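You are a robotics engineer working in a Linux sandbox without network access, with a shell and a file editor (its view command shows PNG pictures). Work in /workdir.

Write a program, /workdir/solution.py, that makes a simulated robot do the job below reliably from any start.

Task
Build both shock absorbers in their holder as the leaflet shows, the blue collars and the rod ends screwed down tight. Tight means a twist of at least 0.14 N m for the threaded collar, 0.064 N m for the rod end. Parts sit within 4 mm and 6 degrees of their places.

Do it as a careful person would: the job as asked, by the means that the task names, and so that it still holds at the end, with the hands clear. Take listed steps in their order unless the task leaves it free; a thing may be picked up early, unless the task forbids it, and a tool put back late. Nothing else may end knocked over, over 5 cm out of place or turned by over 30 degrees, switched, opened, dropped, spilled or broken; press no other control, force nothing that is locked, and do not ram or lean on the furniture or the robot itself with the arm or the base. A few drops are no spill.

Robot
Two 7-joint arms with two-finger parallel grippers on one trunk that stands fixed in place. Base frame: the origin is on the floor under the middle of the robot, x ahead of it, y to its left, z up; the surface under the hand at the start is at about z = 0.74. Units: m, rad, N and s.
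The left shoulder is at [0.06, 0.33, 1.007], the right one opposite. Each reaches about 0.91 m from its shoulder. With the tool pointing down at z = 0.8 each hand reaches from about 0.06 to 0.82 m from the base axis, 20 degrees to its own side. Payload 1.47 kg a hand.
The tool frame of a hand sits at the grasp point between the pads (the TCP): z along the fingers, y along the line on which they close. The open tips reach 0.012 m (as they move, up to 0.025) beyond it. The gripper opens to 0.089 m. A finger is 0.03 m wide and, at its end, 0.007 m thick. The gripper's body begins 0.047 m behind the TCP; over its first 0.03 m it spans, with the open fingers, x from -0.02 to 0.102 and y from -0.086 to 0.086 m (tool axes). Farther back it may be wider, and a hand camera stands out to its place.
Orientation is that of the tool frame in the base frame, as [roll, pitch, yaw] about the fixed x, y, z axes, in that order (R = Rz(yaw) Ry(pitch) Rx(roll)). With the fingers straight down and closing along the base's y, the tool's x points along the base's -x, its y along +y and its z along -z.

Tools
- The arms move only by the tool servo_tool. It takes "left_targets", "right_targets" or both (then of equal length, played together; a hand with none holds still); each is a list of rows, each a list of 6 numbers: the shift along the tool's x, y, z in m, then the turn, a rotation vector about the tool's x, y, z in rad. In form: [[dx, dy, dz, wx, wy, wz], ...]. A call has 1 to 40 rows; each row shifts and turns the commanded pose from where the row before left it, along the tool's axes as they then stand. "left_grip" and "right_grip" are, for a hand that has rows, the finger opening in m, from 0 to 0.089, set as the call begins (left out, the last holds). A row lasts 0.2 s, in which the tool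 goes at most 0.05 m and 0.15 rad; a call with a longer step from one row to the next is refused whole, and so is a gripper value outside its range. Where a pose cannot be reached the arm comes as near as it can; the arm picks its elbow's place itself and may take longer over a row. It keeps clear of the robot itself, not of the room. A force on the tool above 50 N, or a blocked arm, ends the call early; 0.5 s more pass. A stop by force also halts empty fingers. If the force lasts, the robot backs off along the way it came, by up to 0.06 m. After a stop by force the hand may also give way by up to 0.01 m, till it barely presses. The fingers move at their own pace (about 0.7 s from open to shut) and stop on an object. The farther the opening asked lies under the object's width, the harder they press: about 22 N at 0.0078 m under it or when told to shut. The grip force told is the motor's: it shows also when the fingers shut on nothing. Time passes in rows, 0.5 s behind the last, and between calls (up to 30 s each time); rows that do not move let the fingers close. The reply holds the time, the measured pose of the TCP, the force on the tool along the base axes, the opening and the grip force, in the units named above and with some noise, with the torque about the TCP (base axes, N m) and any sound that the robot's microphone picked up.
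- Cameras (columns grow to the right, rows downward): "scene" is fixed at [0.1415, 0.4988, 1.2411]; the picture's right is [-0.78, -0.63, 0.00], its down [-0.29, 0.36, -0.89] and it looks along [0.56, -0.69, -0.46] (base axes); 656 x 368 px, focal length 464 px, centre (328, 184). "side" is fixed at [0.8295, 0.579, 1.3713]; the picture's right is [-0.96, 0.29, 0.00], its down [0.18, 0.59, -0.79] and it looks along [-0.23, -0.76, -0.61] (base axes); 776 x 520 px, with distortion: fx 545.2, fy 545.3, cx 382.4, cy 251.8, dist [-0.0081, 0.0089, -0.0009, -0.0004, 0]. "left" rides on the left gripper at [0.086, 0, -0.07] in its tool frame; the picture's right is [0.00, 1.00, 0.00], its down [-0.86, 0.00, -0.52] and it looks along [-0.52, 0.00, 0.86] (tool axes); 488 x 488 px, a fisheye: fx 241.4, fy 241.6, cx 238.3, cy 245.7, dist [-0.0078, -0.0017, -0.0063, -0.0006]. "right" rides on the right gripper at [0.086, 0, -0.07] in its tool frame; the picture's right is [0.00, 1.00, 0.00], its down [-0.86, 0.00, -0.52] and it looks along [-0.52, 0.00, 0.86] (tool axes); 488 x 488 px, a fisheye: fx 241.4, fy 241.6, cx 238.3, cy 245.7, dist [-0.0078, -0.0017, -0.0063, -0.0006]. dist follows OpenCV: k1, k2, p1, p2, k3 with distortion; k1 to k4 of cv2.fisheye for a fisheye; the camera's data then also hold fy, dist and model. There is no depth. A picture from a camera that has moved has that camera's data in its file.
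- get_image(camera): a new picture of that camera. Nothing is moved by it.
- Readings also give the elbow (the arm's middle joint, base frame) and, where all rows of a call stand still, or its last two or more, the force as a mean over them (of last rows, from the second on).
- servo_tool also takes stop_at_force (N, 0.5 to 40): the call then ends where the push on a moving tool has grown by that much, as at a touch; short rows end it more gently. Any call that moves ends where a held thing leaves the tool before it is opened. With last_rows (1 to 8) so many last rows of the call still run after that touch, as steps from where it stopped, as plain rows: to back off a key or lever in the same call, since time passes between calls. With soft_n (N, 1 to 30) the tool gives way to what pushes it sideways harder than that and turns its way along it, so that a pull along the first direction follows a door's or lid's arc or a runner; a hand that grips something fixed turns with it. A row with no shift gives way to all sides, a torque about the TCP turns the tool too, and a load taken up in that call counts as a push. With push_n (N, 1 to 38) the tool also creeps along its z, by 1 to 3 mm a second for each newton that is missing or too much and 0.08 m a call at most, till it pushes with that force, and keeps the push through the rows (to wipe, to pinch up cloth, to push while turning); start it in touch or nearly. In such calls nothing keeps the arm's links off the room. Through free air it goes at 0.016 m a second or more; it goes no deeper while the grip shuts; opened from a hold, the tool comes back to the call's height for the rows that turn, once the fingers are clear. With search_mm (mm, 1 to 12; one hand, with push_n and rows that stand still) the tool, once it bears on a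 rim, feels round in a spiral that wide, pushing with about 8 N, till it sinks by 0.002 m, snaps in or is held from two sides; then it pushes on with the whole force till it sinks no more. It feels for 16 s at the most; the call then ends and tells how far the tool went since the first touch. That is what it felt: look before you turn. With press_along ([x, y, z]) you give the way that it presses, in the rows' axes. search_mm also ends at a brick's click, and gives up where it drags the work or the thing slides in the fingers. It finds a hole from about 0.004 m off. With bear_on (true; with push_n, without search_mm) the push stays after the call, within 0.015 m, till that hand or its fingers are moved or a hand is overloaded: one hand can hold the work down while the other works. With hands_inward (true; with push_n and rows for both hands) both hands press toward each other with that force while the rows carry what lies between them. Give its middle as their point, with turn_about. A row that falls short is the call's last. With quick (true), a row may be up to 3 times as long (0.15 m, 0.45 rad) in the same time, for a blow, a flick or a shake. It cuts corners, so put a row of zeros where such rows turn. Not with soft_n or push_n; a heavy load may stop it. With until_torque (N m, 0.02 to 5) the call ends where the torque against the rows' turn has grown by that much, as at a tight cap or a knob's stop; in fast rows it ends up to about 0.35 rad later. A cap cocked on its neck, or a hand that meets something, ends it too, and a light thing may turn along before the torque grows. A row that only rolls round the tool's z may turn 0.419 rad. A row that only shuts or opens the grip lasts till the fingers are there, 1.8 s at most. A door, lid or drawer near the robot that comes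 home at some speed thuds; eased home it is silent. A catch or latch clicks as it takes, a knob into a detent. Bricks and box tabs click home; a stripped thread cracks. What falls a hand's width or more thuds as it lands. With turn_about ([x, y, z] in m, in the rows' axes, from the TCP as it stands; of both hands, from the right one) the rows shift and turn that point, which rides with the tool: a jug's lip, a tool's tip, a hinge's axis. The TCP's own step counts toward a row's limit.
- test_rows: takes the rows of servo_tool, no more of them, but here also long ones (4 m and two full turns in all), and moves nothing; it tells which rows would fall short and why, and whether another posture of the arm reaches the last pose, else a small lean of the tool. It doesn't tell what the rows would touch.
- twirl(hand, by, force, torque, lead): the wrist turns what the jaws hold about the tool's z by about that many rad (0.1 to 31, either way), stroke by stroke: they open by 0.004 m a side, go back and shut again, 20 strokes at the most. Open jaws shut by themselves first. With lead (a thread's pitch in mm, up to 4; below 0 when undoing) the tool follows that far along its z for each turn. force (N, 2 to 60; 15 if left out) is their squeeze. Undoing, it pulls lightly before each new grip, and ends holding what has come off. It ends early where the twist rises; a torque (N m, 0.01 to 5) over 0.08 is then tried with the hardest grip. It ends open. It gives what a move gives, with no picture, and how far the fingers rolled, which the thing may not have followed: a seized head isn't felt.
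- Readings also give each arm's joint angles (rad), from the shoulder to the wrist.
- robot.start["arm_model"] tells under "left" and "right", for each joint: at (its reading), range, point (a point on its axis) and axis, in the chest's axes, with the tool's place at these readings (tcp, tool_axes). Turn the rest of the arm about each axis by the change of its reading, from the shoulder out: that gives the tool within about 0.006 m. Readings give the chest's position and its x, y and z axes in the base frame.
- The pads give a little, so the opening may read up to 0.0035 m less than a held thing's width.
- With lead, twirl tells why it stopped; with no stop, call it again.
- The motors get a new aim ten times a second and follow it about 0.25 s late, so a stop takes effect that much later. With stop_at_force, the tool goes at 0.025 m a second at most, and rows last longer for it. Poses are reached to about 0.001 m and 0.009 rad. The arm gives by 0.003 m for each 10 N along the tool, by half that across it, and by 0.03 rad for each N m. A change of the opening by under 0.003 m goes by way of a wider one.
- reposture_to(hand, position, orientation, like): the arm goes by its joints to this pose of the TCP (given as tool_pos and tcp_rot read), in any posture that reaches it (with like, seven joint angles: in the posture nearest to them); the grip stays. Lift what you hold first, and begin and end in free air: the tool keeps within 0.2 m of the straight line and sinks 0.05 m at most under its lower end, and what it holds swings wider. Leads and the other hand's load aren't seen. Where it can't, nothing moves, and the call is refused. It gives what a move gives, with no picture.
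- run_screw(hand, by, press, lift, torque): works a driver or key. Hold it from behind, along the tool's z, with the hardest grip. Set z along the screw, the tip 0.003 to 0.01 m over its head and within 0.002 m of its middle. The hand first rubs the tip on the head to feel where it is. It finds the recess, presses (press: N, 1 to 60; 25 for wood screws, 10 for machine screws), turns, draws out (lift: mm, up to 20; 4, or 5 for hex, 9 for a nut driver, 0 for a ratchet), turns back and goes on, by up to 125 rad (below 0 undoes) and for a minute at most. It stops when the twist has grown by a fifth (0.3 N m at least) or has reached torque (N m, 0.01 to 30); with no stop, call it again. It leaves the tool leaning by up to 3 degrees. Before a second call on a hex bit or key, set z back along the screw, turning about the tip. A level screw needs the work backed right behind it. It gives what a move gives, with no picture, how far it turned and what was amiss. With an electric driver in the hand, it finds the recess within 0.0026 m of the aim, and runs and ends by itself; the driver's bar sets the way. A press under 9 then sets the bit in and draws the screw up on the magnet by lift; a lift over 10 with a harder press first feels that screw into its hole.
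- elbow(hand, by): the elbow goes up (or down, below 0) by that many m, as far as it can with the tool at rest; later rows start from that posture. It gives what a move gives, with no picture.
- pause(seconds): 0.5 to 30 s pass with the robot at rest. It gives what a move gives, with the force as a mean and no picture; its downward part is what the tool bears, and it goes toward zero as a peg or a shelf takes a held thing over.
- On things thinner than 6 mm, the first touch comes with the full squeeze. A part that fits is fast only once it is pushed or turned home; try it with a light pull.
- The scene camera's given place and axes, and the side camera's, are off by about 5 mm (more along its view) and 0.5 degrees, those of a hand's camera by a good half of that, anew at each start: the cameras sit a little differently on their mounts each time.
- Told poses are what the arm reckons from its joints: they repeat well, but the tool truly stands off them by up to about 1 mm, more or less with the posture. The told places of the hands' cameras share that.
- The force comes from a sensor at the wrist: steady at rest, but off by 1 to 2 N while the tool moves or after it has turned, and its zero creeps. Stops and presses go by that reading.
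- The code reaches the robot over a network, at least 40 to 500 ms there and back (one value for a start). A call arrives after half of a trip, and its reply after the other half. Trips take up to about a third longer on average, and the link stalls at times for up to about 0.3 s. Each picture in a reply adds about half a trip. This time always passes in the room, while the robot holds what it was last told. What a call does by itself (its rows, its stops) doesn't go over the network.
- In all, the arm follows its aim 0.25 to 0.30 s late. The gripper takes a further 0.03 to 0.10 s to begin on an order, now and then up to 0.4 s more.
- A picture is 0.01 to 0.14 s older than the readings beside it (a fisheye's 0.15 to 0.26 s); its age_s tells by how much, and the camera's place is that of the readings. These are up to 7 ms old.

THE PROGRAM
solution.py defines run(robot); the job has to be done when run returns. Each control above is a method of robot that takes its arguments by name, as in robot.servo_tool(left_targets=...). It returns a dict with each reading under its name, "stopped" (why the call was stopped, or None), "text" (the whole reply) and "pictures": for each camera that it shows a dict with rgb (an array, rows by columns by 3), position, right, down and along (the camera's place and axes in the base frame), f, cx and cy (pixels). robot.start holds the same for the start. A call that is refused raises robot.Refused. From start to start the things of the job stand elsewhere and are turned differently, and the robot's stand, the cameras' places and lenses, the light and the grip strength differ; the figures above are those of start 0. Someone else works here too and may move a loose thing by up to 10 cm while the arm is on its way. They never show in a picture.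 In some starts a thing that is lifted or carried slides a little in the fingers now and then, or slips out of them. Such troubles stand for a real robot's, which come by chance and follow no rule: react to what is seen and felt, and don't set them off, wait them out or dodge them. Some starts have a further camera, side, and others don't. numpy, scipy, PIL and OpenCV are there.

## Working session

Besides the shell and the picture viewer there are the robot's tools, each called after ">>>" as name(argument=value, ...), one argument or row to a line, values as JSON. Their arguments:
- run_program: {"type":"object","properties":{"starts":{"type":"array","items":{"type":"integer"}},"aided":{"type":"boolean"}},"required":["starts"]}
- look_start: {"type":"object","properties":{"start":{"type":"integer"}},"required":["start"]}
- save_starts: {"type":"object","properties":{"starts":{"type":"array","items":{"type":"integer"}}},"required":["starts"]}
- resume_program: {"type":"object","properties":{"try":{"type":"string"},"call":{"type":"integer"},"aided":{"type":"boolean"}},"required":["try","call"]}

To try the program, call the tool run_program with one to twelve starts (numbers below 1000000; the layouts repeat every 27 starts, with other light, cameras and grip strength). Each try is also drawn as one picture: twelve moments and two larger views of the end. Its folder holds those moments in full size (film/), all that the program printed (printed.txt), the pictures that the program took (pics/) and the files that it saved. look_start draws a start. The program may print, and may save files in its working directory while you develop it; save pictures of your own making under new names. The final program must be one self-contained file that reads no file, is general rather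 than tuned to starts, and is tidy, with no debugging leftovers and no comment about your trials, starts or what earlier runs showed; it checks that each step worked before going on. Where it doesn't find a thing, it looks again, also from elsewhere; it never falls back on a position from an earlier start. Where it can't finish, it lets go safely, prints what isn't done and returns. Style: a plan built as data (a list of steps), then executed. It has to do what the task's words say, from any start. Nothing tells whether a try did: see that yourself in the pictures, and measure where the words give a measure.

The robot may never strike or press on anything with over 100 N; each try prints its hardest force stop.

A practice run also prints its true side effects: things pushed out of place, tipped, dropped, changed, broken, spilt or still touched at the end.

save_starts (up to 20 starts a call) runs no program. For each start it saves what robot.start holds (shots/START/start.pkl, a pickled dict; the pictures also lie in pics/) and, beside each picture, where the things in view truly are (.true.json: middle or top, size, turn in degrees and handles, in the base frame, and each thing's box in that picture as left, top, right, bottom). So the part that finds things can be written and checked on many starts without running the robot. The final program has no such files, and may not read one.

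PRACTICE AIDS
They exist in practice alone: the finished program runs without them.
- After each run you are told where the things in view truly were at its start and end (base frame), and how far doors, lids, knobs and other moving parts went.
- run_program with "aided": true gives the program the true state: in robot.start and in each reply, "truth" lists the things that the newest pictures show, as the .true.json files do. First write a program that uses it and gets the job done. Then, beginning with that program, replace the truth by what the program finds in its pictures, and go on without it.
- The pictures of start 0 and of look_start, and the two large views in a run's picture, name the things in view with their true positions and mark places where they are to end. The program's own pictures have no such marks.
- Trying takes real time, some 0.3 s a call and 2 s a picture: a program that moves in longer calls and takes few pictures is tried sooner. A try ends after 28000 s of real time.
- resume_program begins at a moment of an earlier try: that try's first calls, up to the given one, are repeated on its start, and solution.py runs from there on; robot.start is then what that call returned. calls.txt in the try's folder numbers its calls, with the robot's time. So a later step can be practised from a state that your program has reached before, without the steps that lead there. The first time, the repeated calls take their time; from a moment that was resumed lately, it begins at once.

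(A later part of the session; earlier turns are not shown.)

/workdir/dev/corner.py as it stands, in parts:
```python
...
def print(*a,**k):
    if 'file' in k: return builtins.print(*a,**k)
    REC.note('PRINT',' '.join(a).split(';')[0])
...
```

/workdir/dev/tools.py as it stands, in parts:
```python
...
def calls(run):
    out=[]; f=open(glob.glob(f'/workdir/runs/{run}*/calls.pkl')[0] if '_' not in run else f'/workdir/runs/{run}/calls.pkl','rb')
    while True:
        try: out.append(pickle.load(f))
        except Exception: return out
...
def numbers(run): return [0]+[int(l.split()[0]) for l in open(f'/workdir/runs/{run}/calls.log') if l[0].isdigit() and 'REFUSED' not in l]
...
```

>>> run_program(
  starts=[242,243,244,245,246,247,248,249,251,252,253,268],
)

```text
start 242: the program ran to its end; ended at 1478 s after 571 calls; force stops 0; side effects: none; picture: runs/046_start242/film.png
truly, at the start (base frame, m): shock body middle [0.607, 0.118, 0.762], turned -75.0 degrees; preload spacer middle [0.625, 0.252, 0.744], turned -25.0 degrees; bump stop middle [0.514, 0.004, 0.746], turned -82.0 degrees; coil spring middle [0.764, 0.117, 0.777], turned 82.0 degrees; spring cup middle [0.514, -0.05, 0.746], turned 146.0 degrees; shock body middle [0.627, -0.227, 0.762], turned -115.0 degrees; preload spacer middle [0.519, -0.378, 0.744], turned 72.0 degrees; bump stop middle [0.761, -0.209, 0.746], turned 174.0 degrees; coil spring middle [0.718, 0.034, 0.777], turned 29.0 degrees; spring cup middle [0.676, -0.334, 0.746], turned -89.0 degrees; threaded collar middle [0.685, 0.244, 0.744], turned 12.0 degrees; rod end middle [0.735, -0.14, 0.756], turned 139.0 degrees; threaded collar middle [0.495, -0.294, 0.744], turned -153.0 degrees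; rod end middle [0.686, -0.401, 0.756], turned 61.0 degrees; shock rest middle [0.593, 0.114, 0.752], turned -75.0 degrees; shock rest middle [0.615, -0.222, 0.752], turned -115.0 degrees
truly, at the end (base frame, m): shock body middle [0.63, -0.018, 0.812], turned 87.0 degrees; preload spacer middle [0.63, -0.018, 0.784], turned -8.0 degrees; bump stop middle [0.63, -0.019, 0.839], turned -64.0 degrees; coil spring middle [0.631, -0.018, 0.826], turned 54.0 degrees; spring cup middle [0.63, -0.018, 0.865], turned 178.0 degrees; shock body middle [0.63, -0.102, 0.812], turned 87.0 degrees; preload spacer middle [0.63, -0.102, 0.784], turned -62.0 degrees; bump stop middle [0.63, -0.102, 0.839], turned 56.0 degrees; coil spring middle [0.629, -0.103, 0.826], turned -150.0 degrees; spring cup middle [0.63, -0.102, 0.865], turned -89.0 degrees; threaded collar middle [0.63, -0.018, 0.776], turned -25.0 degrees; rod end middle [0.63, -0.018, 0.888], turned 64.0 degrees; threaded collar middle [0.63, -0.102, 0.776], turned 61.0 degrees; rod end middle [0.63, -0.102, 0.888], turned 129.0 degrees; post collar middle [0.525, 0.405, 0.744], turned -90.0 degrees; speed controller middle [0.58, 0.35, 0.75], turned -90.0 degrees
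start the left rod end: the rod end sits badly in the fingers
start the right rod end: the rod end sits badly in the fingers
Both shock absorbers are built.

start 243: the program ran to its end; ended at 1466 s after 642 calls; force stops 1, the hardest at 50 N; side effects: none; picture: runs/046_start243/film.png
truly, at the start (base frame, m): shock body middle [0.711, 0.054, 0.762], turned -110.0 degrees; preload spacer middle [0.613, 0.204, 0.744], turned 114.0 degrees; bump stop middle [0.754, -0.077, 0.746], turned -107.0 degrees; coil spring middle [0.776, -0.194, 0.777], turned 152.0 degrees; spring cup middle [0.768, -0.136, 0.746], turned -163.0 degrees; shock body middle [0.683, -0.274, 0.762], turned -94.0 degrees; preload spacer middle [0.712, -0.393, 0.744], turned 88.0 degrees; bump stop middle [0.636, -0.356, 0.746], turned 178.0 degrees; coil spring middle [0.507, -0.209, 0.777], turned 133.0 degrees; spring cup middle [0.708, -0.482, 0.746], turned 76.0 degrees; threaded collar middle [0.552, -0.054, 0.744], turned -106.0 degrees; rod end middle [0.717, 0.226, 0.756], turned -29.0 degrees; threaded collar middle [0.622, -0.147, 0.744], turned 53.0 degrees; rod end middle [0.532, -0.267, 0.756], turned 53.0 degrees; shock rest middle [0.698, 0.059, 0.752], turned -110.0 degrees; speed controller middle [0.63, 0.3, 0.75], turned -90.0 degrees
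truly, at the end (base frame, m): shock body middle [0.68, -0.068, 0.812], turned 88.0 degrees; preload spacer middle [0.68, -0.068, 0.784], turned 151.0 degrees; bump stop middle [0.68, -0.069, 0.839], turned 158.0 degrees; coil spring middle [0.681, -0.152, 0.826], turned 89.0 degrees; spring cup middle [0.68, -0.068, 0.865], turned -57.0 degrees; shock body middle [0.68, -0.152, 0.812], turned 88.0 degrees; preload spacer middle [0.68, -0.152, 0.784], turned -115.0 degrees; bump stop middle [0.68, -0.152, 0.839], turned 0.0 degrees; coil spring middle [0.679, -0.068, 0.826], turned -146.0 degrees; spring cup middle [0.68, -0.152, 0.865], turned 96.0 degrees; threaded collar middle [0.68, -0.068, 0.776], turned -64.0 degrees; rod end middle [0.68, -0.068, 0.888], turned -73.0 degrees; threaded collar middle [0.68, -0.152, 0.776], turned 148.0 degrees; rod end middle [0.68, -0.152, 0.888], turned 0.0 degrees; post collar middle [0.575, 0.355, 0.744], turned -90.0 degrees; speed controller middle [0.63, 0.3, 0.75], turned -90.0 degrees
fit the left bump stop: the bump stop is no longer where it was
fit the left coil spring: the coil spring is no longer where it was
Both shock absorbers are built.

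start 244: the program ran to its end; ended at 1240 s after 514 calls; force stops 0; side effects: none; picture: runs/046_start244/film.png
truly, at the start (base frame, m): shock body middle [0.621, 0.073, 0.762], turned -91.0 degrees; preload spacer middle [0.71, -0.023, 0.744], turned 129.0 degrees; bump stop middle [0.606, 0.13, 0.746], turned 43.0 degrees; coil spring middle [0.567, 0.186, 0.777], turned 68.0 degrees; spring cup middle [0.658, 0.17, 0.746], turned -169.0 degrees; shock body middle [0.674, -0.186, 0.762], turned -90.0 degrees; preload spacer middle [0.644, -0.278, 0.744], turned 32.0 degrees; bump stop middle [0.557, -0.324, 0.746], turned 161.0 degrees; coil spring middle [0.62, -0.34, 0.777], turned 168.0 degrees; spring cup middle [0.501, -0.056, 0.746], turned -41.0 degrees; threaded collar middle [0.431, -0.017, 0.744], turned -178.0 degrees; rod end middle [0.759, 0.158, 0.756], turned -66.0 degrees; threaded collar middle [0.577, -0.068, 0.744], turned -114.0 degrees; rod end middle [0.716, -0.129, 0.756], turned 146.0 degrees; shock rest middle [0.66, -0.186, 0.752], turned -90.0 degrees; shock rest middle [0.607, 0.073, 0.752], turned -91.0 degrees
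truly, at the end (base frame, m): shock body middle [0.63, -0.018, 0.812], turned 85.0 degrees; preload spacer middle [0.63, -0.017, 0.784], turned -20.0 degrees; bump stop middle [0.63, -0.018, 0.839], turned -91.0 degrees; coil spring middle [0.63, -0.017, 0.826], turned 99.0 degrees; spring cup middle [0.63, -0.018, 0.865], turned -169.0 degrees; shock body middle [0.63, -0.102, 0.812], turned 86.0 degrees; preload spacer middle [0.63, -0.102, 0.784], turned 165.0 degrees; bump stop middle [0.63, -0.102, 0.839], turned -18.0 degrees; coil spring middle [0.63, -0.102, 0.826], turned -14.0 degrees; spring cup middle [0.63, -0.102, 0.865], turned -11.0 degrees; threaded collar middle [0.63, -0.018, 0.776], turned -104.0 degrees; rod end middle [0.63, -0.018, 0.888], turned -100.0 degrees; threaded collar middle [0.63, -0.102, 0.776], turned -105.0 degrees; rod end middle [0.63, -0.102, 0.888], turned -63.0 degrees; post collar middle [0.525, 0.405, 0.744], turned -90.0 degrees; speed controller middle [0.58, 0.35, 0.75], turned -90.0 degrees
Both shock absorbers are built.

start 245: the program ran to its end; ended at 1275 s after 513 calls; force stops 0; side effects: none; picture: runs/046_start245/film.png
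truly, at the start (base frame, m): shock body middle [0.525, 0.011, 0.762], turned -117.0 degrees; preload spacer middle [0.73, -0.213, 0.744], turned 6.0 degrees; bump stop middle [0.538, -0.097, 0.746], turned -63.0 degrees; coil spring middle [0.728, 0.089, 0.777], turned 150.0 degrees; spring cup middle [0.582, 0.107, 0.746], turned -145.0 degrees; shock body middle [0.584, -0.28, 0.762], turned -83.0 degrees; preload spacer middle [0.642, -0.468, 0.744], turned 84.0 degrees; bump stop middle [0.805, -0.372, 0.746], turned 100.0 degrees; coil spring middle [0.528, -0.361, 0.777], turned 17.0 degrees; spring cup middle [0.699, -0.281, 0.746], turned -152.0 degrees; threaded collar middle [0.532, -0.148, 0.744], turned 39.0 degrees; rod end middle [0.529, 0.138, 0.756], turned -99.0 degrees; threaded collar middle [0.647, -0.393, 0.744], turned 49.0 degrees; rod end middle [0.592, -0.424, 0.756], turned 167.0 degrees; shock rest middle [0.57, -0.282, 0.752], turned -83.0 degrees; shock rest middle [0.512, 0.017, 0.752], turned -117.0 degrees
truly, at the end (base frame, m): shock body middle [0.63, -0.068, 0.812], turned 87.0 degrees; preload spacer middle [0.63, -0.068, 0.784], turned -94.0 degrees; bump stop middle [0.63, -0.068, 0.839], turned -170.0 degrees; coil spring middle [0.63, -0.067, 0.826], turned 136.0 degrees; spring cup middle [0.63, -0.068, 0.865], turned -163.0 degrees; shock body middle [0.63, -0.152, 0.812], turned 87.0 degrees; preload spacer middle [0.63, -0.152, 0.784], turned -80.0 degrees; bump stop middle [0.63, -0.152, 0.839], turned -18.0 degrees; coil spring middle [0.629, -0.152, 0.826], turned -162.0 degrees; spring cup middle [0.63, -0.152, 0.865], turned 76.0 degrees; threaded collar middle [0.63, -0.068, 0.776], turned 85.0 degrees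; rod end middle [0.63, -0.068, 0.888], turned -50.0 degrees; threaded collar middle [0.63, -0.152, 0.776], turned -134.0 degrees; rod end middle [0.63, -0.152, 0.888], turned -55.0 degrees; post collar middle [0.525, 0.355, 0.744], turned -90.0 degrees; narrow foam wheel middle [0.565, 0.405, 0.765], turned 0.0 degrees
Both shock absorbers are built.

start 246: the program ran to its end; ended at 1408 s after 518 calls; force stops 0; side effects: none; picture: runs/046_start246/film.png
truly, at the start (base frame, m): shock body middle [0.68, 0.053, 0.762], turned -112.0 degrees; preload spacer middle [0.576, -0.02, 0.744], turned 81.0 degrees; bump stop middle [0.503, -0.006, 0.746], turned -172.0 degrees; coil spring middle [0.576, 0.199, 0.777], turned 45.0 degrees; spring cup middle [0.75, -0.188, 0.746], turned 168.0 degrees; shock body middle [0.52, -0.193, 0.762], turned -115.0 degrees; preload spacer middle [0.533, -0.276, 0.744], turned 152.0 degrees; bump stop middle [0.693, -0.139, 0.746], turned -92.0 degrees; coil spring middle [0.742, -0.242, 0.777], turned -169.0 degrees; spring cup middle [0.678, -0.26, 0.746], turned 133.0 degrees; threaded collar middle [0.728, -0.026, 0.744], turned 75.0 degrees; rod end middle [0.67, 0.236, 0.756], turned 168.0 degrees; threaded collar middle [0.563, -0.089, 0.744], turned -140.0 degrees; rod end middle [0.466, -0.026, 0.756], turned -65.0 degrees; shock rest middle [0.508, -0.187, 0.752], turned -115.0 degrees; peg block middle [0.74, -0.322, 0.746], turned -90.0 degrees
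truly, at the end (base frame, m): shock body middle [0.63, -0.018, 0.812], turned 87.0 degrees; preload spacer middle [0.631, -0.018, 0.784], turned -7.0 degrees; bump stop middle [0.63, -0.018, 0.839], turned 70.0 degrees; coil spring middle [0.631, -0.018, 0.826], turned 76.0 degrees; spring cup middle [0.63, -0.102, 0.865], turned -20.0 degrees; shock body middle [0.63, -0.102, 0.812], turned 87.0 degrees; preload spacer middle [0.63, -0.102, 0.784], turned -15.0 degrees; bump stop middle [0.631, -0.102, 0.839], turned 130.0 degrees; coil spring middle [0.631, -0.101, 0.826], turned 70.0 degrees; spring cup middle [0.63, -0.018, 0.865], turned 19.0 degrees; threaded collar middle [0.63, -0.018, 0.776], turned -50.0 degrees; rod end middle [0.63, -0.018, 0.888], turned -107.0 degrees; threaded collar middle [0.63, -0.102, 0.776], turned -135.0 degrees; rod end middle [0.63, -0.102, 0.888], turned -93.0 degrees; post collar middle [0.525, 0.405, 0.744], turned -90.0 degrees; narrow foam wheel middle [0.565, 0.455, 0.765], turned 0.0 degrees
Both shock absorbers are built.

start 247: the program ran to its end; ended at 1307 s after 510 calls; force stops 0; side effects: none; picture: runs/046_start247/film.png
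truly, at the start (base frame, m): shock body middle [0.651, 0.073, 0.762], turned -77.0 degrees; preload spacer middle [0.844, 0.217, 0.744], turned 132.0 degrees; bump stop middle [0.648, 0.168, 0.746], turned 35.0 degrees; coil spring middle [0.439, -0.047, 0.777], turned -117.0 degrees; spring cup middle [0.441, 0.251, 0.746], turned -13.0 degrees; shock body middle [0.584, -0.237, 0.762], turned -66.0 degrees; preload spacer middle [0.741, -0.249, 0.744], turned 95.0 degrees; bump stop middle [0.537, -0.035, 0.746], turned -178.0 degrees; coil spring middle [0.742, -0.386, 0.777], turned -115.0 degrees; spring cup middle [0.442, -0.372, 0.746], turned -84.0 degrees; threaded collar middle [0.593, 0.18, 0.744], turned 82.0 degrees; rod end middle [0.642, -0.072, 0.76], turned 65.0 degrees; threaded collar middle [0.735, -0.029, 0.744], turned 19.0 degrees; rod end middle [0.678, -0.174, 0.756], turned -21.0 degrees; shock rest middle [0.638, 0.07, 0.752], turned -77.0 degrees; shock rest middle [0.571, -0.243, 0.752], turned -66.0 degrees
truly, at the end (base frame, m): shock body middle [0.63, -0.018, 0.812], turned 87.0 degrees; preload spacer middle [0.63, -0.018, 0.784], turned 90.0 degrees; bump stop middle [0.63, -0.018, 0.839], turned 31.0 degrees; coil spring middle [0.631, -0.018, 0.826], turned -62.0 degrees; spring cup middle [0.63, -0.018, 0.865], turned 32.0 degrees; shock body middle [0.63, -0.102, 0.812], turned 86.0 degrees; preload spacer middle [0.63, -0.101, 0.784], turned 110.0 degrees; bump stop middle [0.63, -0.101, 0.839], turned 29.0 degrees; coil spring middle [0.63, -0.102, 0.826], turned -104.0 degrees; spring cup middle [0.63, -0.101, 0.865], turned 140.0 degrees; threaded collar middle [0.63, -0.018, 0.776], turned 85.0 degrees; rod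 end middle [0.63, -0.018, 0.888], turned -31.0 degrees; threaded collar middle [0.63, -0.102, 0.776], turned 110.0 degrees; rod end middle [0.63, -0.102, 0.888], turned 130.0 degrees; post collar middle [0.525, 0.405, 0.744], turned -90.0 degrees; speed controller middle [0.58, 0.35, 0.75], turned -90.0 degrees
Both shock absorbers are built.

start 248: the program ran to its end; ended at 1327 s after 572 calls; force stops 1, the hardest at 50 N; side effects: none; picture: runs/046_start248/film.png
truly, at the start (base frame, m): shock body middle [0.621, 0.093, 0.762], turned -69.0 degrees; preload spacer middle [0.421, 0.147, 0.744], turned -49.0 degrees; bump stop middle [0.739, -0.013, 0.746], turned 122.0 degrees; coil spring middle [0.625, 0.234, 0.777], turned 120.0 degrees; spring cup middle [0.674, 0.016, 0.746], turned -126.0 degrees; shock body middle [0.599, -0.197, 0.762], turned -78.0 degrees; preload spacer middle [0.666, -0.425, 0.744], turned -180.0 degrees; bump stop middle [0.616, -0.3, 0.746], turned 6.0 degrees; coil spring middle [0.551, -0.047, 0.777], turned 142.0 degrees; spring cup middle [0.4, -0.233, 0.746], turned -55.0 degrees; threaded collar middle [0.705, -0.064, 0.744], turned -112.0 degrees; rod end middle [0.691, 0.242, 0.756], turned 47.0 degrees; threaded collar middle [0.874, -0.351, 0.744], turned -44.0 degrees; rod end middle [0.734, -0.175, 0.756], turned -153.0 degrees; shock rest middle [0.608, 0.088, 0.752], turned -69.0 degrees; shock rest middle [0.586, -0.2, 0.752], turned -78.0 degrees
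truly, at the end (base frame, m): shock body middle [0.63, -0.018, 0.812], turned 86.0 degrees; preload spacer middle [0.63, -0.018, 0.784], turned 27.0 degrees; bump stop middle [0.63, -0.018, 0.839], turned 107.0 degrees; coil spring middle [0.63, -0.018, 0.826], turned 137.0 degrees; spring cup middle [0.63, -0.018, 0.865], turned -110.0 degrees; shock body middle [0.63, -0.102, 0.812], turned 87.0 degrees; preload spacer middle [0.63, -0.102, 0.784], turned 2.0 degrees; bump stop middle [0.63, -0.102, 0.839], turned 180.0 degrees; coil spring middle [0.63, -0.101, 0.826], turned -36.0 degrees; spring cup middle [0.63, -0.102, 0.865], turned 84.0 degrees; threaded collar middle [0.63, -0.018, 0.776], turned -115.0 degrees; rod end middle [0.63, -0.018, 0.888], turned -106.0 degrees; threaded collar middle [0.63, -0.102, 0.776], turned -4.0 degrees; rod end middle [0.63, -0.102, 0.888], turned 141.0 degrees; post collar middle [0.525, 0.405, 0.744], turned -90.0 degrees; narrow foam wheel middle [0.565, 0.455, 0.765], turned 0.0 degrees
Both shock absorbers are built.

start 249: the program ran to its end; ended at 1303 s after 540 calls; force stops 0; side effects: none; picture: runs/046_start249/film.png
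truly, at the start (base frame, m): shock body middle [0.606, -0.007, 0.762], turned -105.0 degrees; preload spacer middle [0.444, -0.013, 0.744], turned -64.0 degrees; bump stop middle [0.725, -0.02, 0.746], turned 158.0 degrees; coil spring middle [0.728, -0.172, 0.777], turned -13.0 degrees; spring cup middle [0.553, -0.157, 0.746], turned 67.0 degrees; shock body middle [0.631, -0.293, 0.762], turned -57.0 degrees; preload spacer middle [0.711, -0.103, 0.744], turned -145.0 degrees; bump stop middle [0.73, -0.321, 0.746], turned -119.0 degrees; coil spring middle [0.671, -0.392, 0.777], turned 41.0 degrees; spring cup middle [0.47, -0.217, 0.746], turned -154.0 degrees; threaded collar middle [0.769, 0.166, 0.744], turned 118.0 degrees; rod end middle [0.465, 0.111, 0.756], turned -84.0 degrees; threaded collar middle [0.471, -0.489, 0.744], turned -110.0 degrees; rod end middle [0.723, -0.503, 0.756], turned 10.0 degrees; shock rest middle [0.619, -0.301, 0.752], turned -57.0 degrees; shock rest middle [0.593, -0.004, 0.752], turned -105.0 degrees
truly, at the end (base frame, m): shock body middle [0.63, -0.118, 0.812], turned 89.0 degrees; preload spacer middle [0.63, -0.118, 0.784], turned -1.0 degrees; bump stop middle [0.63, -0.118, 0.839], turned 147.0 degrees; coil spring middle [0.63, -0.118, 0.826], turned 64.0 degrees; spring cup middle [0.63, -0.118, 0.865], turned -35.0 degrees; shock body middle [0.63, -0.202, 0.812], turned 87.0 degrees; preload spacer middle [0.63, -0.202, 0.784], turned -54.0 degrees; bump stop middle [0.63, -0.202, 0.839], turned 57.0 degrees; coil spring middle [0.629, -0.202, 0.826], turned -139.0 degrees; spring cup middle [0.63, -0.202, 0.865], turned -125.0 degrees; threaded collar middle [0.63, -0.118, 0.776], turned 95.0 degrees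; rod end middle [0.63, -0.118, 0.888], turned -63.0 degrees; threaded collar middle [0.63, -0.202, 0.776], turned 136.0 degrees; rod end middle [0.63, -0.202, 0.888], turned 104.0 degrees; narrow foam wheel middle [0.565, 0.355, 0.765], turned 0.0 degrees; post collar middle [0.525, 0.305, 0.744], turned -90.0 degrees
fit the right bump stop: the bump stop sits badly in the fingers
Both shock absorbers are built.

start 251: the program ran to its end; ended at 1296 s after 510 calls; force stops 2, the hardest at 50 N; side effects: none; picture: runs/046_start251/film.png
truly, at the start (base frame, m): shock body middle [0.627, 0.014, 0.762], turned -107.0 degrees; preload spacer middle [0.728, -0.223, 0.744], turned -131.0 degrees; bump stop middle [0.701, -0.09, 0.746], turned 38.0 degrees; coil spring middle [0.446, -0.025, 0.777], turned 57.0 degrees; spring cup middle [0.642, 0.114, 0.746], turned 78.0 degrees; shock body middle [0.663, -0.336, 0.762], turned -88.0 degrees; preload spacer middle [0.546, -0.251, 0.744], turned 48.0 degrees; bump stop middle [0.686, -0.44, 0.746], turned 101.0 degrees; coil spring middle [0.521, -0.505, 0.777], turned -106.0 degrees; spring cup middle [0.458, -0.312, 0.746], turned 83.0 degrees; threaded collar middle [0.458, -0.162, 0.744], turned 149.0 degrees; rod end middle [0.696, 0.089, 0.756], turned 120.0 degrees; threaded collar middle [0.534, -0.179, 0.744], turned -34.0 degrees; rod end middle [0.719, -0.132, 0.756], turned 75.0 degrees; shock rest middle [0.649, -0.337, 0.752], turned -88.0 degrees; shock rest middle [0.614, 0.018, 0.752], turned -107.0 degrees
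truly, at the end (base frame, m): shock body middle [0.63, -0.118, 0.812], turned 87.0 degrees; preload spacer middle [0.63, -0.118, 0.784], turned 111.0 degrees; bump stop middle [0.63, -0.118, 0.839], turned 21.0 degrees; coil spring middle [0.631, -0.118, 0.826], turned 132.0 degrees; spring cup middle [0.63, -0.118, 0.865], turned 76.0 degrees; shock body middle [0.63, -0.202, 0.812], turned 87.0 degrees; preload spacer middle [0.63, -0.202, 0.784], turned -177.0 degrees; bump stop middle [0.63, -0.202, 0.839], turned -11.0 degrees; coil spring middle [0.63, -0.203, 0.826], turned 102.0 degrees; spring cup middle [0.63, -0.203, 0.865], turned -98.0 degrees; threaded collar middle [0.63, -0.118, 0.776], turned 40.0 degrees; rod end middle [0.63, -0.118, 0.888], turned 121.0 degrees; threaded collar middle [0.63, -0.202, 0.776], turned 153.0 degrees; rod end middle [0.63, -0.202, 0.888], turned -72.0 degrees; narrow foam wheel middle [0.565, 0.355, 0.765], turned 0.0 degrees; post collar middle [0.525, 0.305, 0.744], turned -90.0 degrees
Both shock absorbers are built.

start 252: the program ran to its end; ended at 1286 s after 520 calls; force stops 1, the hardest at 50 N; side effects: none; picture: runs/046_start252/film.png
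truly, at the start (base frame, m): shock body middle [0.629, 0.086, 0.762], turned -86.0 degrees; preload spacer middle [0.711, 0.01, 0.744], turned 122.0 degrees; bump stop middle [0.824, 0.236, 0.746], turned -49.0 degrees; coil spring middle [0.506, 0.173, 0.777], turned -90.0 degrees; spring cup middle [0.47, -0.014, 0.746], turned -23.0 degrees; shock body middle [0.624, -0.195, 0.762], turned -90.0 degrees; preload spacer middle [0.598, -0.376, 0.744], turned -55.0 degrees; bump stop middle [0.547, -0.146, 0.746], turned 44.0 degrees; coil spring middle [0.737, -0.054, 0.777], turned 49.0 degrees; spring cup middle [0.486, -0.142, 0.746], turned -35.0 degrees; threaded collar middle [0.535, -0.079, 0.744], turned 102.0 degrees; rod end middle [0.61, 0.222, 0.756], turned -86.0 degrees; threaded collar middle [0.567, -0.016, 0.744], turned -172.0 degrees; rod end middle [0.494, -0.25, 0.756], turned -155.0 degrees; shock rest middle [0.61, -0.195, 0.752], turned -90.0 degrees; shock rest middle [0.615, 0.085, 0.752], turned -86.0 degrees
truly, at the end (base frame, m): shock body middle [0.63, -0.018, 0.812], turned 86.0 degrees; preload spacer middle [0.63, -0.018, 0.784], turned 108.0 degrees; bump stop middle [0.63, -0.018, 0.839], turned -92.0 degrees; coil spring middle [0.631, -0.018, 0.826], turned -29.0 degrees; spring cup middle [0.63, -0.018, 0.865], turned 157.0 degrees; shock body middle [0.63, -0.102, 0.812], turned 87.0 degrees; preload spacer middle [0.631, -0.102, 0.784], turned 127.0 degrees; bump stop middle [0.63, -0.102, 0.839], turned -59.0 degrees; coil spring middle [0.63, -0.102, 0.826], turned -130.0 degrees; spring cup middle [0.63, -0.102, 0.865], turned -20.0 degrees; threaded collar middle [0.63, -0.102, 0.776], turned 86.0 degrees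; rod end middle [0.63, -0.018, 0.888], turned 78.0 degrees; threaded collar middle [0.63, -0.018, 0.776], turned 87.0 degrees; rod end middle [0.63, -0.102, 0.888], turned 115.0 degrees; post collar middle [0.525, 0.405, 0.744], turned -90.0 degrees; narrow foam wheel middle [0.565, 0.455, 0.765], turned 0.0 degrees
Both shock absorbers are built.

start 253: the program ran to its end; ended at 1454 s after 524 calls; force stops 0; side effects: none; picture: runs/046_start253/film.png
truly, at the start (base frame, m): shock body middle [0.618, 0.017, 0.762], turned -98.0 degrees; preload spacer middle [0.669, 0.215, 0.744], turned -99.0 degrees; bump stop middle [0.488, 0.072, 0.746], turned -128.0 degrees; coil spring middle [0.743, -0.065, 0.777], turned 83.0 degrees; spring cup middle [0.493, 0.198, 0.746], turned 98.0 degrees; shock body middle [0.605, -0.222, 0.762], turned -86.0 degrees; preload spacer middle [0.45, -0.289, 0.744], turned -125.0 degrees; bump stop middle [0.494, -0.12, 0.746], turned -66.0 degrees; coil spring middle [0.715, -0.466, 0.777], turned -96.0 degrees; spring cup middle [0.669, -0.307, 0.746], turned -75.0 degrees; threaded collar middle [0.732, -0.231, 0.744], turned -69.0 degrees; rod end middle [0.679, 0.131, 0.756], turned -161.0 degrees; threaded collar middle [0.572, -0.162, 0.744], turned -44.0 degrees; rod end middle [0.609, -0.308, 0.756], turned 178.0 degrees; shock rest middle [0.604, 0.019, 0.752], turned -98.0 degrees; speed controller middle [0.58, 0.3, 0.75], turned -90.0 degrees
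truly, at the end (base frame, m): shock body middle [0.63, -0.068, 0.812], turned 87.0 degrees; preload spacer middle [0.63, -0.069, 0.784], turned -97.0 degrees; bump stop middle [0.63, -0.068, 0.839], turned -66.0 degrees; coil spring middle [0.63, -0.069, 0.826], turned 157.0 degrees; spring cup middle [0.63, -0.069, 0.865], turned -75.0 degrees; shock body middle [0.63, -0.152, 0.812], turned 88.0 degrees; preload spacer middle [0.631, -0.153, 0.784], turned 87.0 degrees; bump stop middle [0.63, -0.152, 0.839], turned 52.0 degrees; coil spring middle [0.631, -0.152, 0.826], turned 83.0 degrees; spring cup middle [0.631, -0.152, 0.865], turned 124.0 degrees; threaded collar middle [0.63, -0.152, 0.776], turned -52.0 degrees; rod end middle [0.63, -0.068, 0.888], turned 125.0 degrees; threaded collar middle [0.63, -0.068, 0.776], turned -129.0 degrees; rod end middle [0.63, -0.152, 0.888], turned -64.0 degrees; post collar middle [0.525, 0.355, 0.744], turned -90.0 degrees; narrow foam wheel middle [0.565, 0.405, 0.765], turned 0.0 degrees
Both shock absorbers are built.

start 268: the program ran to its end; ended at 1298 s after 530 calls; force stops 0; side effects: none; picture: runs/046_start268/film.png
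truly, at the start (base frame, m): shock body middle [0.663, 0.122, 0.762], turned -75.0 degrees; preload spacer middle [0.654, 0.226, 0.744], turned -82.0 degrees; bump stop middle [0.697, 0.282, 0.746], turned -164.0 degrees; coil spring middle [0.676, -0.13, 0.777], turned 131.0 degrees; spring cup middle [0.477, 0.193, 0.746], turned -2.0 degrees; shock body middle [0.526, -0.177, 0.762], turned -94.0 degrees; preload spacer middle [0.563, -0.369, 0.744], turned 60.0 degrees; bump stop middle [0.793, -0.359, 0.746], turned 131.0 degrees; coil spring middle [0.549, 0.017, 0.777], turned -142.0 degrees; spring cup middle [0.51, -0.28, 0.746], turned 110.0 degrees; threaded collar middle [0.499, -0.076, 0.744], turned 147.0 degrees; rod end middle [0.564, 0.126, 0.756], turned -177.0 degrees; threaded collar middle [0.662, -0.22, 0.744], turned -95.0 degrees; rod end middle [0.686, -0.273, 0.756], turned -167.0 degrees; shock rest middle [0.512, -0.176, 0.752], turned -94.0 degrees; shock rest middle [0.65, 0.119, 0.752], turned -75.0 degrees
truly, at the end (base frame, m): shock body middle [0.63, -0.018, 0.812], turned 85.0 degrees; preload spacer middle [0.63, -0.018, 0.784], turned -82.0 degrees; bump stop middle [0.63, -0.017, 0.839], turned -168.0 degrees; coil spring middle [0.63, -0.102, 0.826], turned 26.0 degrees; spring cup middle [0.63, -0.018, 0.865], turned 166.0 degrees; shock body middle [0.63, -0.101, 0.812], turned 88.0 degrees; preload spacer middle [0.63, -0.101, 0.784], turned -98.0 degrees; bump stop middle [0.63, -0.101, 0.839], turned 125.0 degrees; coil spring middle [0.63, -0.018, 0.826], turned -67.0 degrees; spring cup middle [0.63, -0.102, 0.865], turned -33.0 degrees; threaded collar middle [0.63, -0.018, 0.776], turned 45.0 degrees; rod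 end middle [0.63, -0.018, 0.888], turned -102.0 degrees; threaded collar middle [0.63, -0.101, 0.776], turned -128.0 degrees; rod end middle [0.63, -0.101, 0.888], turned 68.0 degrees; narrow foam wheel middle [0.565, 0.455, 0.765], turned 0.0 degrees; speed controller middle [0.58, 0.35, 0.75], turned -90.0 degrees
Both shock absorbers are built.
```

```bash
cd /workdir; ls runs/046_start268; grep -rl "truly" runs --include=*.txt | head -3; tail -12 runs/046_start268/calls.txt | cut -c1-220; ls *.md notes* 2>/dev/null; grep -l "truth" runs/*/calls.txt 2>/dev/null | head -3; grep -l "true yaw" runs/*/calls.log | wc -l;  grep -l "true yaw" runs/*/calls.log | xargs grep -l "take the hands away (after" | tr '\n' ' '
```

```text
calls.txt
film
film.png
pics
printed.txt
solution.py
512 1175.2 s twirl
513 1176.0 s servo_tool
514 1202.2 s twirl
515 1203.0 s servo_tool
516 1229.6 s twirl
517 1230.4 s servo_tool
518 1256.4 s twirl
519 1257.2 s servo_tool
520 1293.3 s twirl
521 1294.3 s servo_tool
522 1295.5 s servo_tool
523 1297.7 s reposture_to
84
runs/028_start31/calls.log runs/028_start32/calls.log runs/028_start33/calls.log runs/028_start37/calls.log runs/028_start38/calls.log runs/029_start43/calls.log runs/029_start45/calls.log runs/029_start46/calls.log runs/029_start47/calls.log runs/029_start49/calls.log runs/029_start50/calls.log runs/029_start51/calls.log runs/029_start54/calls.log runs/030_start55/calls.log runs/030_start56/calls.log runs/030_start57/calls.log runs/030_start61/calls.log runs/030_start62/calls.log runs/030_start63/calls.log runs/030_start66/calls.log runs/030_start67/calls.log runs/030_start68/calls.log runs/030_start69/calls.log runs/030_start71/calls.log runs/030_start75/calls.log runs/031_start107/calls.log runs/031_start121/calls.log runs/031_start125/calls.log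 runs/031_start133/calls.log runs/031_start82/calls.log runs/031_start83/calls.log runs/031_start84/calls.log runs/031_start88/calls.log runs/031_start90/calls.log runs/031_start95/calls.log runs/032_start140/calls.log runs/032_start143/calls.log runs/032_start147/calls.log runs/032_start150/calls.log runs/032_start151/calls.log runs/032_start153/calls.log runs/032_start154/calls.log runs/032_start156/calls.log runs/032_start159/calls.log runs/036_start200/calls.log runs/036_start320/calls.log runs/036_start321/calls.log runs/036_start322/calls.log runs/036_start323/calls.log runs/036_start324/calls.log runs/036_start325/calls.log runs/036_start326/calls.log runs/036_start327/calls.log runs/036_start328/calls.log 
```

View /workdir/runs/046_start268/film.png

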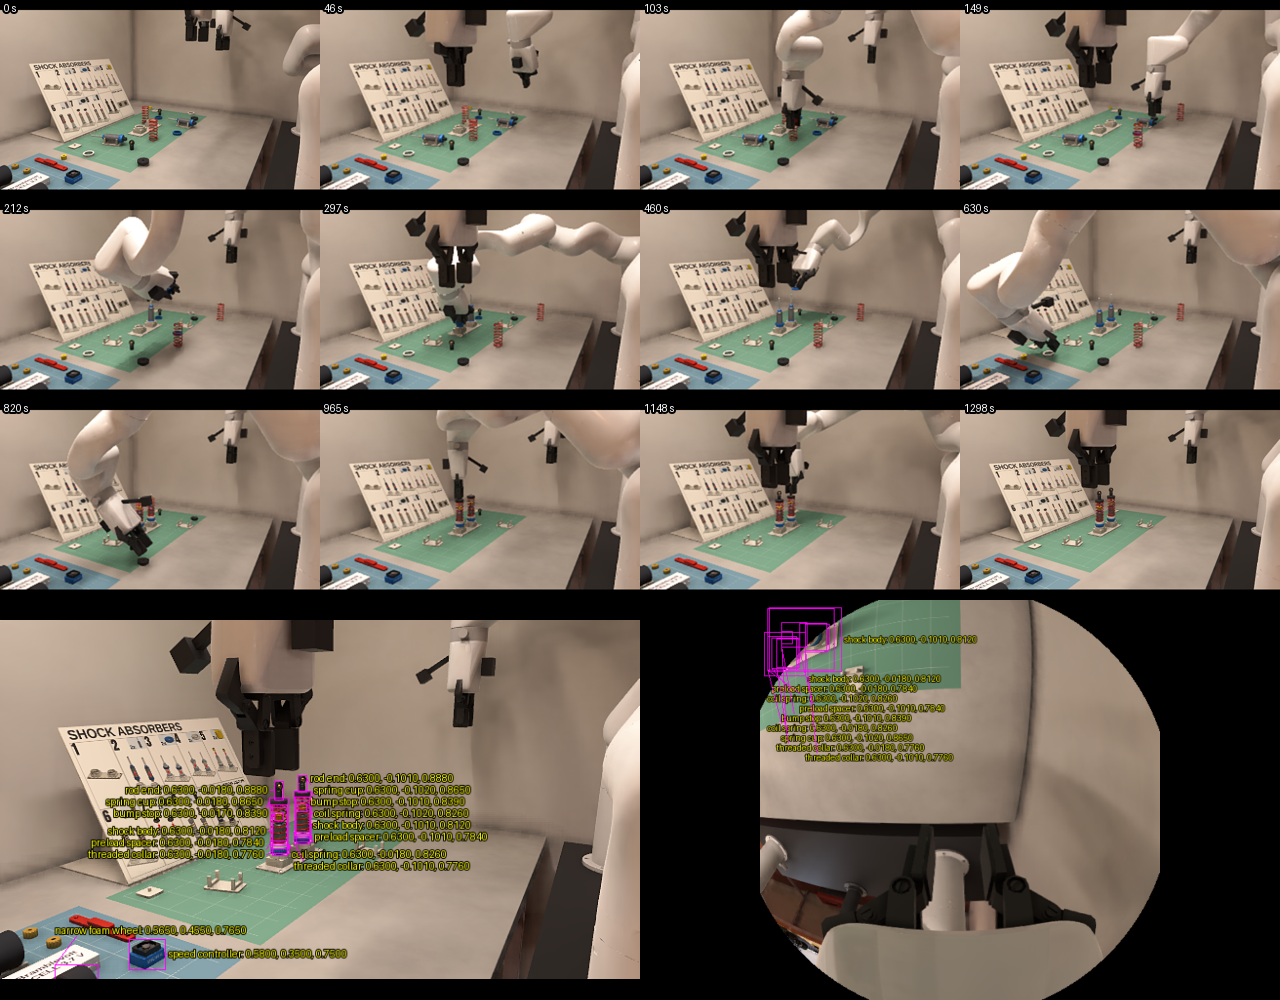

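```bash
cd /workdir; cat > tmp/t4.py <<'EOF'
from tools import *
import re,collections,sys
D=collections.defaultdict(list); ends=[]
for d in sorted(glob.glob('/workdir/runs/0[23]*_*')):
    try: log=open(d+'/calls.log').read()
    except Exception: continue
    if 'true yaw' not in log or 'take the hands away (after' not in log: continue
    run=d.split('/')[-1]; C=calls(run); N=numbers(run)
    steps=[(int(m[2]),m[1]) for m in re.finditer(r'# ===== (.*) \(after call (\d+)\)',log)]
    last={}; k=0
    for n,(name,kw,r) in zip(N,C):
        while k+1<len(steps) and n>steps[k+1][0]:
            t=steps[k][1]
            if len(last)==2:
                for side in ('left','right'):
                    if side in t: D[t.replace(side+' ','')].append(last[side])
            k+=1
        B=sorted([t for t in r.get('truth',[]) if t['name']=='shock body' and abs(t['centre'][2]-0.812)<0.003],key=lambda t:-t['centre'][1])
        if len(B)==2: last={s:(b['yaw']%180,b['tilt']) for s,b in zip(('left','right'),B)}
    ends+=[(v,run) for v in last.values()]
for t,v in D.items(): v=np.array(v); print(t,len(v),np.percentile(v[:,0],[0,5,50,95,100]).round(1),'tilt',v[:,1].max())
print(sorted(ends)[:12])
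EOF
timeout 560 ./py tmp/t4.py
```

```text
  File "/workdir/tmp/t4.py", line 8, in <module>
    run=d.split('/')[-1]; C=calls(run); N=numbers(run)
                            ~~~~~^^^^^
  File "/workdir/dev/tools.py", line 12, in calls
    out=[]; f=open(glob.glob(f'/workdir/runs/{run}*/calls.pkl')[0] if '_' not in run else f'/workdir/runs/{run}/calls.pkl','rb')
              ~~~~^^^^^^^^^^^^^^^^^^^^^^^^^^^^^^^^^^^^^^^^^^^^^^^^^^^^^^^^^^^^^^^^^^^^^^^^^^^^^^^^^^^^^^^^^^^^^^^^^^^^^^^^^^^^^^
FileNotFoundError: [Errno 2] No such file or directory: '/workdir/runs/028_start31/calls.pkl'
```

```bash
cd /workdir && sed -i "s/    if 'true yaw' not in log or/    if not glob.glob(d+'\/calls.pkl') or 'true yaw' not in log or/" tmp/t4.py && timeout 560 ./py tmp/t4.py; df -h . | tail -1
```

```text
stand the body 29 [85.  85.4 90.  93.8 95. ] tilt 0.0
fit the collar 58 [85. 87. 90. 92. 95.] tilt 0.0
tighten the collar 58 [85.  85.  85.  87.2 90. ] tilt 0.0
fit the preload spacer 58 [85.  85.  85.  87.2 90. ] tilt 0.0
fit the bump stop 54 [85.  85.  85.  87.4 90. ] tilt 0.0
fit the coil spring 50 [85.  85.  85.  87.6 90. ] tilt 0.0
fit the spring cup 48 [85.  85.  85.  87.6 90. ] tilt 0.0
start the rod end 48 [85. 85. 85. 86. 86.] tilt 0.0
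tighten the rod end 48 [85. 86. 87. 88. 90.] tilt 0.0
[((85.0, 0), '031_start107'), ((85.0, 0), '031_start95'), ((85.0, 0), '032_start147'), ((85.0, 0), '032_start147'), ((85.0, 0), '032_start156'), ((85.0, 0), '036_start321'), ((85.0, 0), '036_start321'), ((85.0, 0), '036_start328'), ((86.0, 0), '031_start121'), ((86.0, 0), '031_start133'), ((86.0, 0), '031_start83'), ((86.0, 0), '031_start90')]
/dev/vda        252G   17G   65G  21% /
```

```bash
cd /workdir && cmp solution.py runs/046_start268/solution.py && echo same; for s in 243 248 251 252; do echo $s; grep -v "^[0-9]* [0-9.]* s [a-z_]*$" runs/046_start$s/calls.txt | head -5 | cut -c1-200; done; ls runs/046_start243/pics | grep png | tr '\n' ' ' | cut -c1-2200
```

```text
same
243
248
251
252
000_left.png 000_right.png 000_scene.png 000_side.png 010_right.png 013_right.png 015_right.png 018_right.png 020_right.png 022_right.png 025_right.png 027_right.png 030_right.png 034_left.png 036_left.png 039_left.png 041_left.png 043_left.png 046_left.png 048_left.png 051_left.png 056_right.png 075_right.png 089_right.png 106_right.png 113_right.png 118_left.png 130_left.png 140_left.png 147_left.png 152_right.png 164_right.png 175_left.png 182_left.png 185_left.png 308_right.png 316_right.png 319_right.png 411_left.png 417_left.png 421_left.png 430_right.png 438_right.png 441_right.png 451_left.png 455_left.png 457_left.png 459_left.png 461_left.png 465_left.png 468_left.png 470_left.png 473_left.png 480_left.png 491_right.png 500_right.png 510_left.png 514_left.png 517_left.png 519_left.png 521_left.png 523_left.png 525_left.png 527_left.png 529_left.png 533_right.png 546_right.png 552_right.png 555_right.png 564_right.png 572_right.png 575_right.png 584_left.png 591_left.png 602_right.png 611_right.png 621_left.png 635_right.png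 642_right.png 670_right.png 677_right.png 
```

View /workdir/runs/046_start243/film.png

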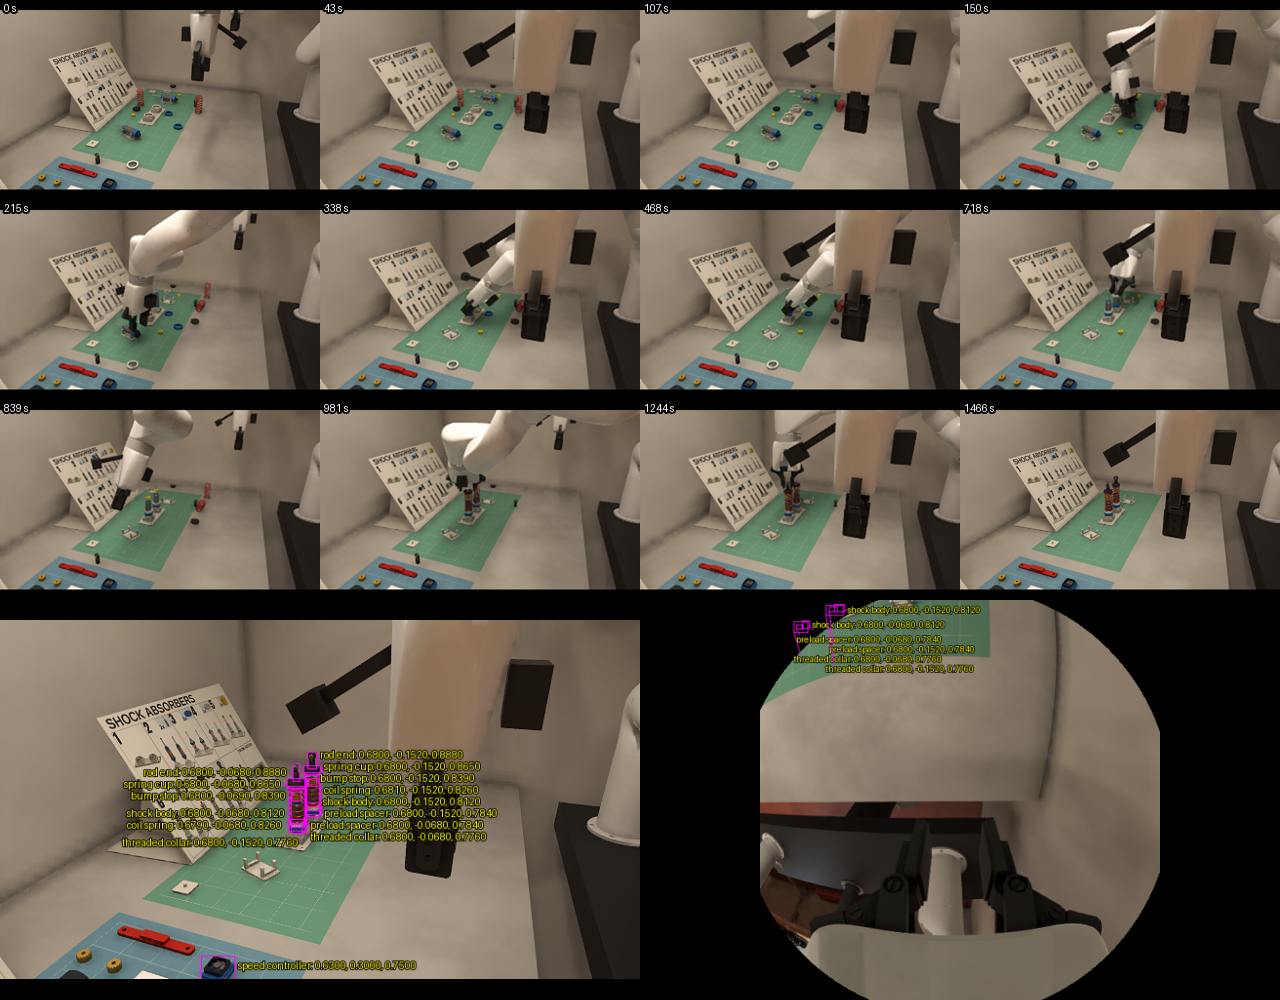

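```bash
cd /workdir && sed -n 1,62p runs/046_start243/calls.txt | awk '{printf "%s:%s:%s ",$1,$2,substr($4,1,3)}'; ls runs/046_start243/film; cat runs/046_start243/pics/030_right.json | tr -d ' \n' | cut -c1-500; ./py - <<'EOF'
import cv2,glob,numpy as np
fs=sorted(glob.glob('runs/046_start243/pics/*.png'))[4:24]
ims=[]
for f in fs:
    im=cv2.resize(cv2.imread(f)[:400],(366,300),interpolation=cv2.INTER_AREA); cv2.putText(im,f.split('/')[-1],(2,14),0,0.5,(0,255,255)); ims.append(im)
cv2.imwrite('tmp/s243.png',np.vstack([np.hstack(ims[i:i+5]) for i in range(0,20,5)]))
EOF
```

```text
1:4.0:rep 2:5.3:rep 3:6.7:ser 4:10.1:rep 5:11.6:rep 6:12.9:ser 7:14.5:rep 8:14.6:get 9:18.2:rep 10:18.2:get 11:22.1:rep 12:22.1:get 13:24.2:rep 14:24.3:get 15:25.8:rep 16:25.8:get 17:28.2:rep 18:28.3:get 19:32.9:rep 20:33.0:get 21:37.7:rep 22:37.7:get 23:43.2:rep 24:43.3:get 25:46.7:rep 26:48.8:rep 27:48.8:get 28:52.5:rep 29:52.5:get 30:54.4:rep 31:54.5:get 32:56.1:rep 33:56.1:get 34:58.6:rep 35:58.7:get 36:63.2:rep 37:63.2:get 38:67.8:rep 39:67.8:get 40:73.3:rep 41:73.3:get 42:88.7:rep 43:91.6:rep 44:92.8:ser 45:92.8:get 46:93.7:ser 47:96.1:ser 48:97.1:ser 49:99.4:ser 50:102.7:rep 51:106.6:rep 52:109.2:ser 53:112.8:ser 54:113.8:ser 55:116.0:ser 56:117.9:rep 57:119.0:ser 58:119.0:get 59:119.8:ser 60:121.4:ser 61:122.7:ser 62:124.6:ser 00_0s.png
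01_43s.png
02_107s.png
03_150s.png
04_215s.png
05_338s.png
06_468s.png
07_718s.png
08_839s.png
09_981s.png
10_1244s.png
11_1466s.png
{"position":[0.4828,-0.312,1.0264],"right":[-0.9843,0.1763,-0.0005],"down":[0.1729,0.9654,0.1954],"along":[0.035,0.1923,-0.9807],"f":241.4,"cx":238.3,"cy":245.7,"fy":241.6,"dist":[-0.0078,-0.0017,-0.0063,-0.0006],"model":"fisheye","age_s":0.205}
```

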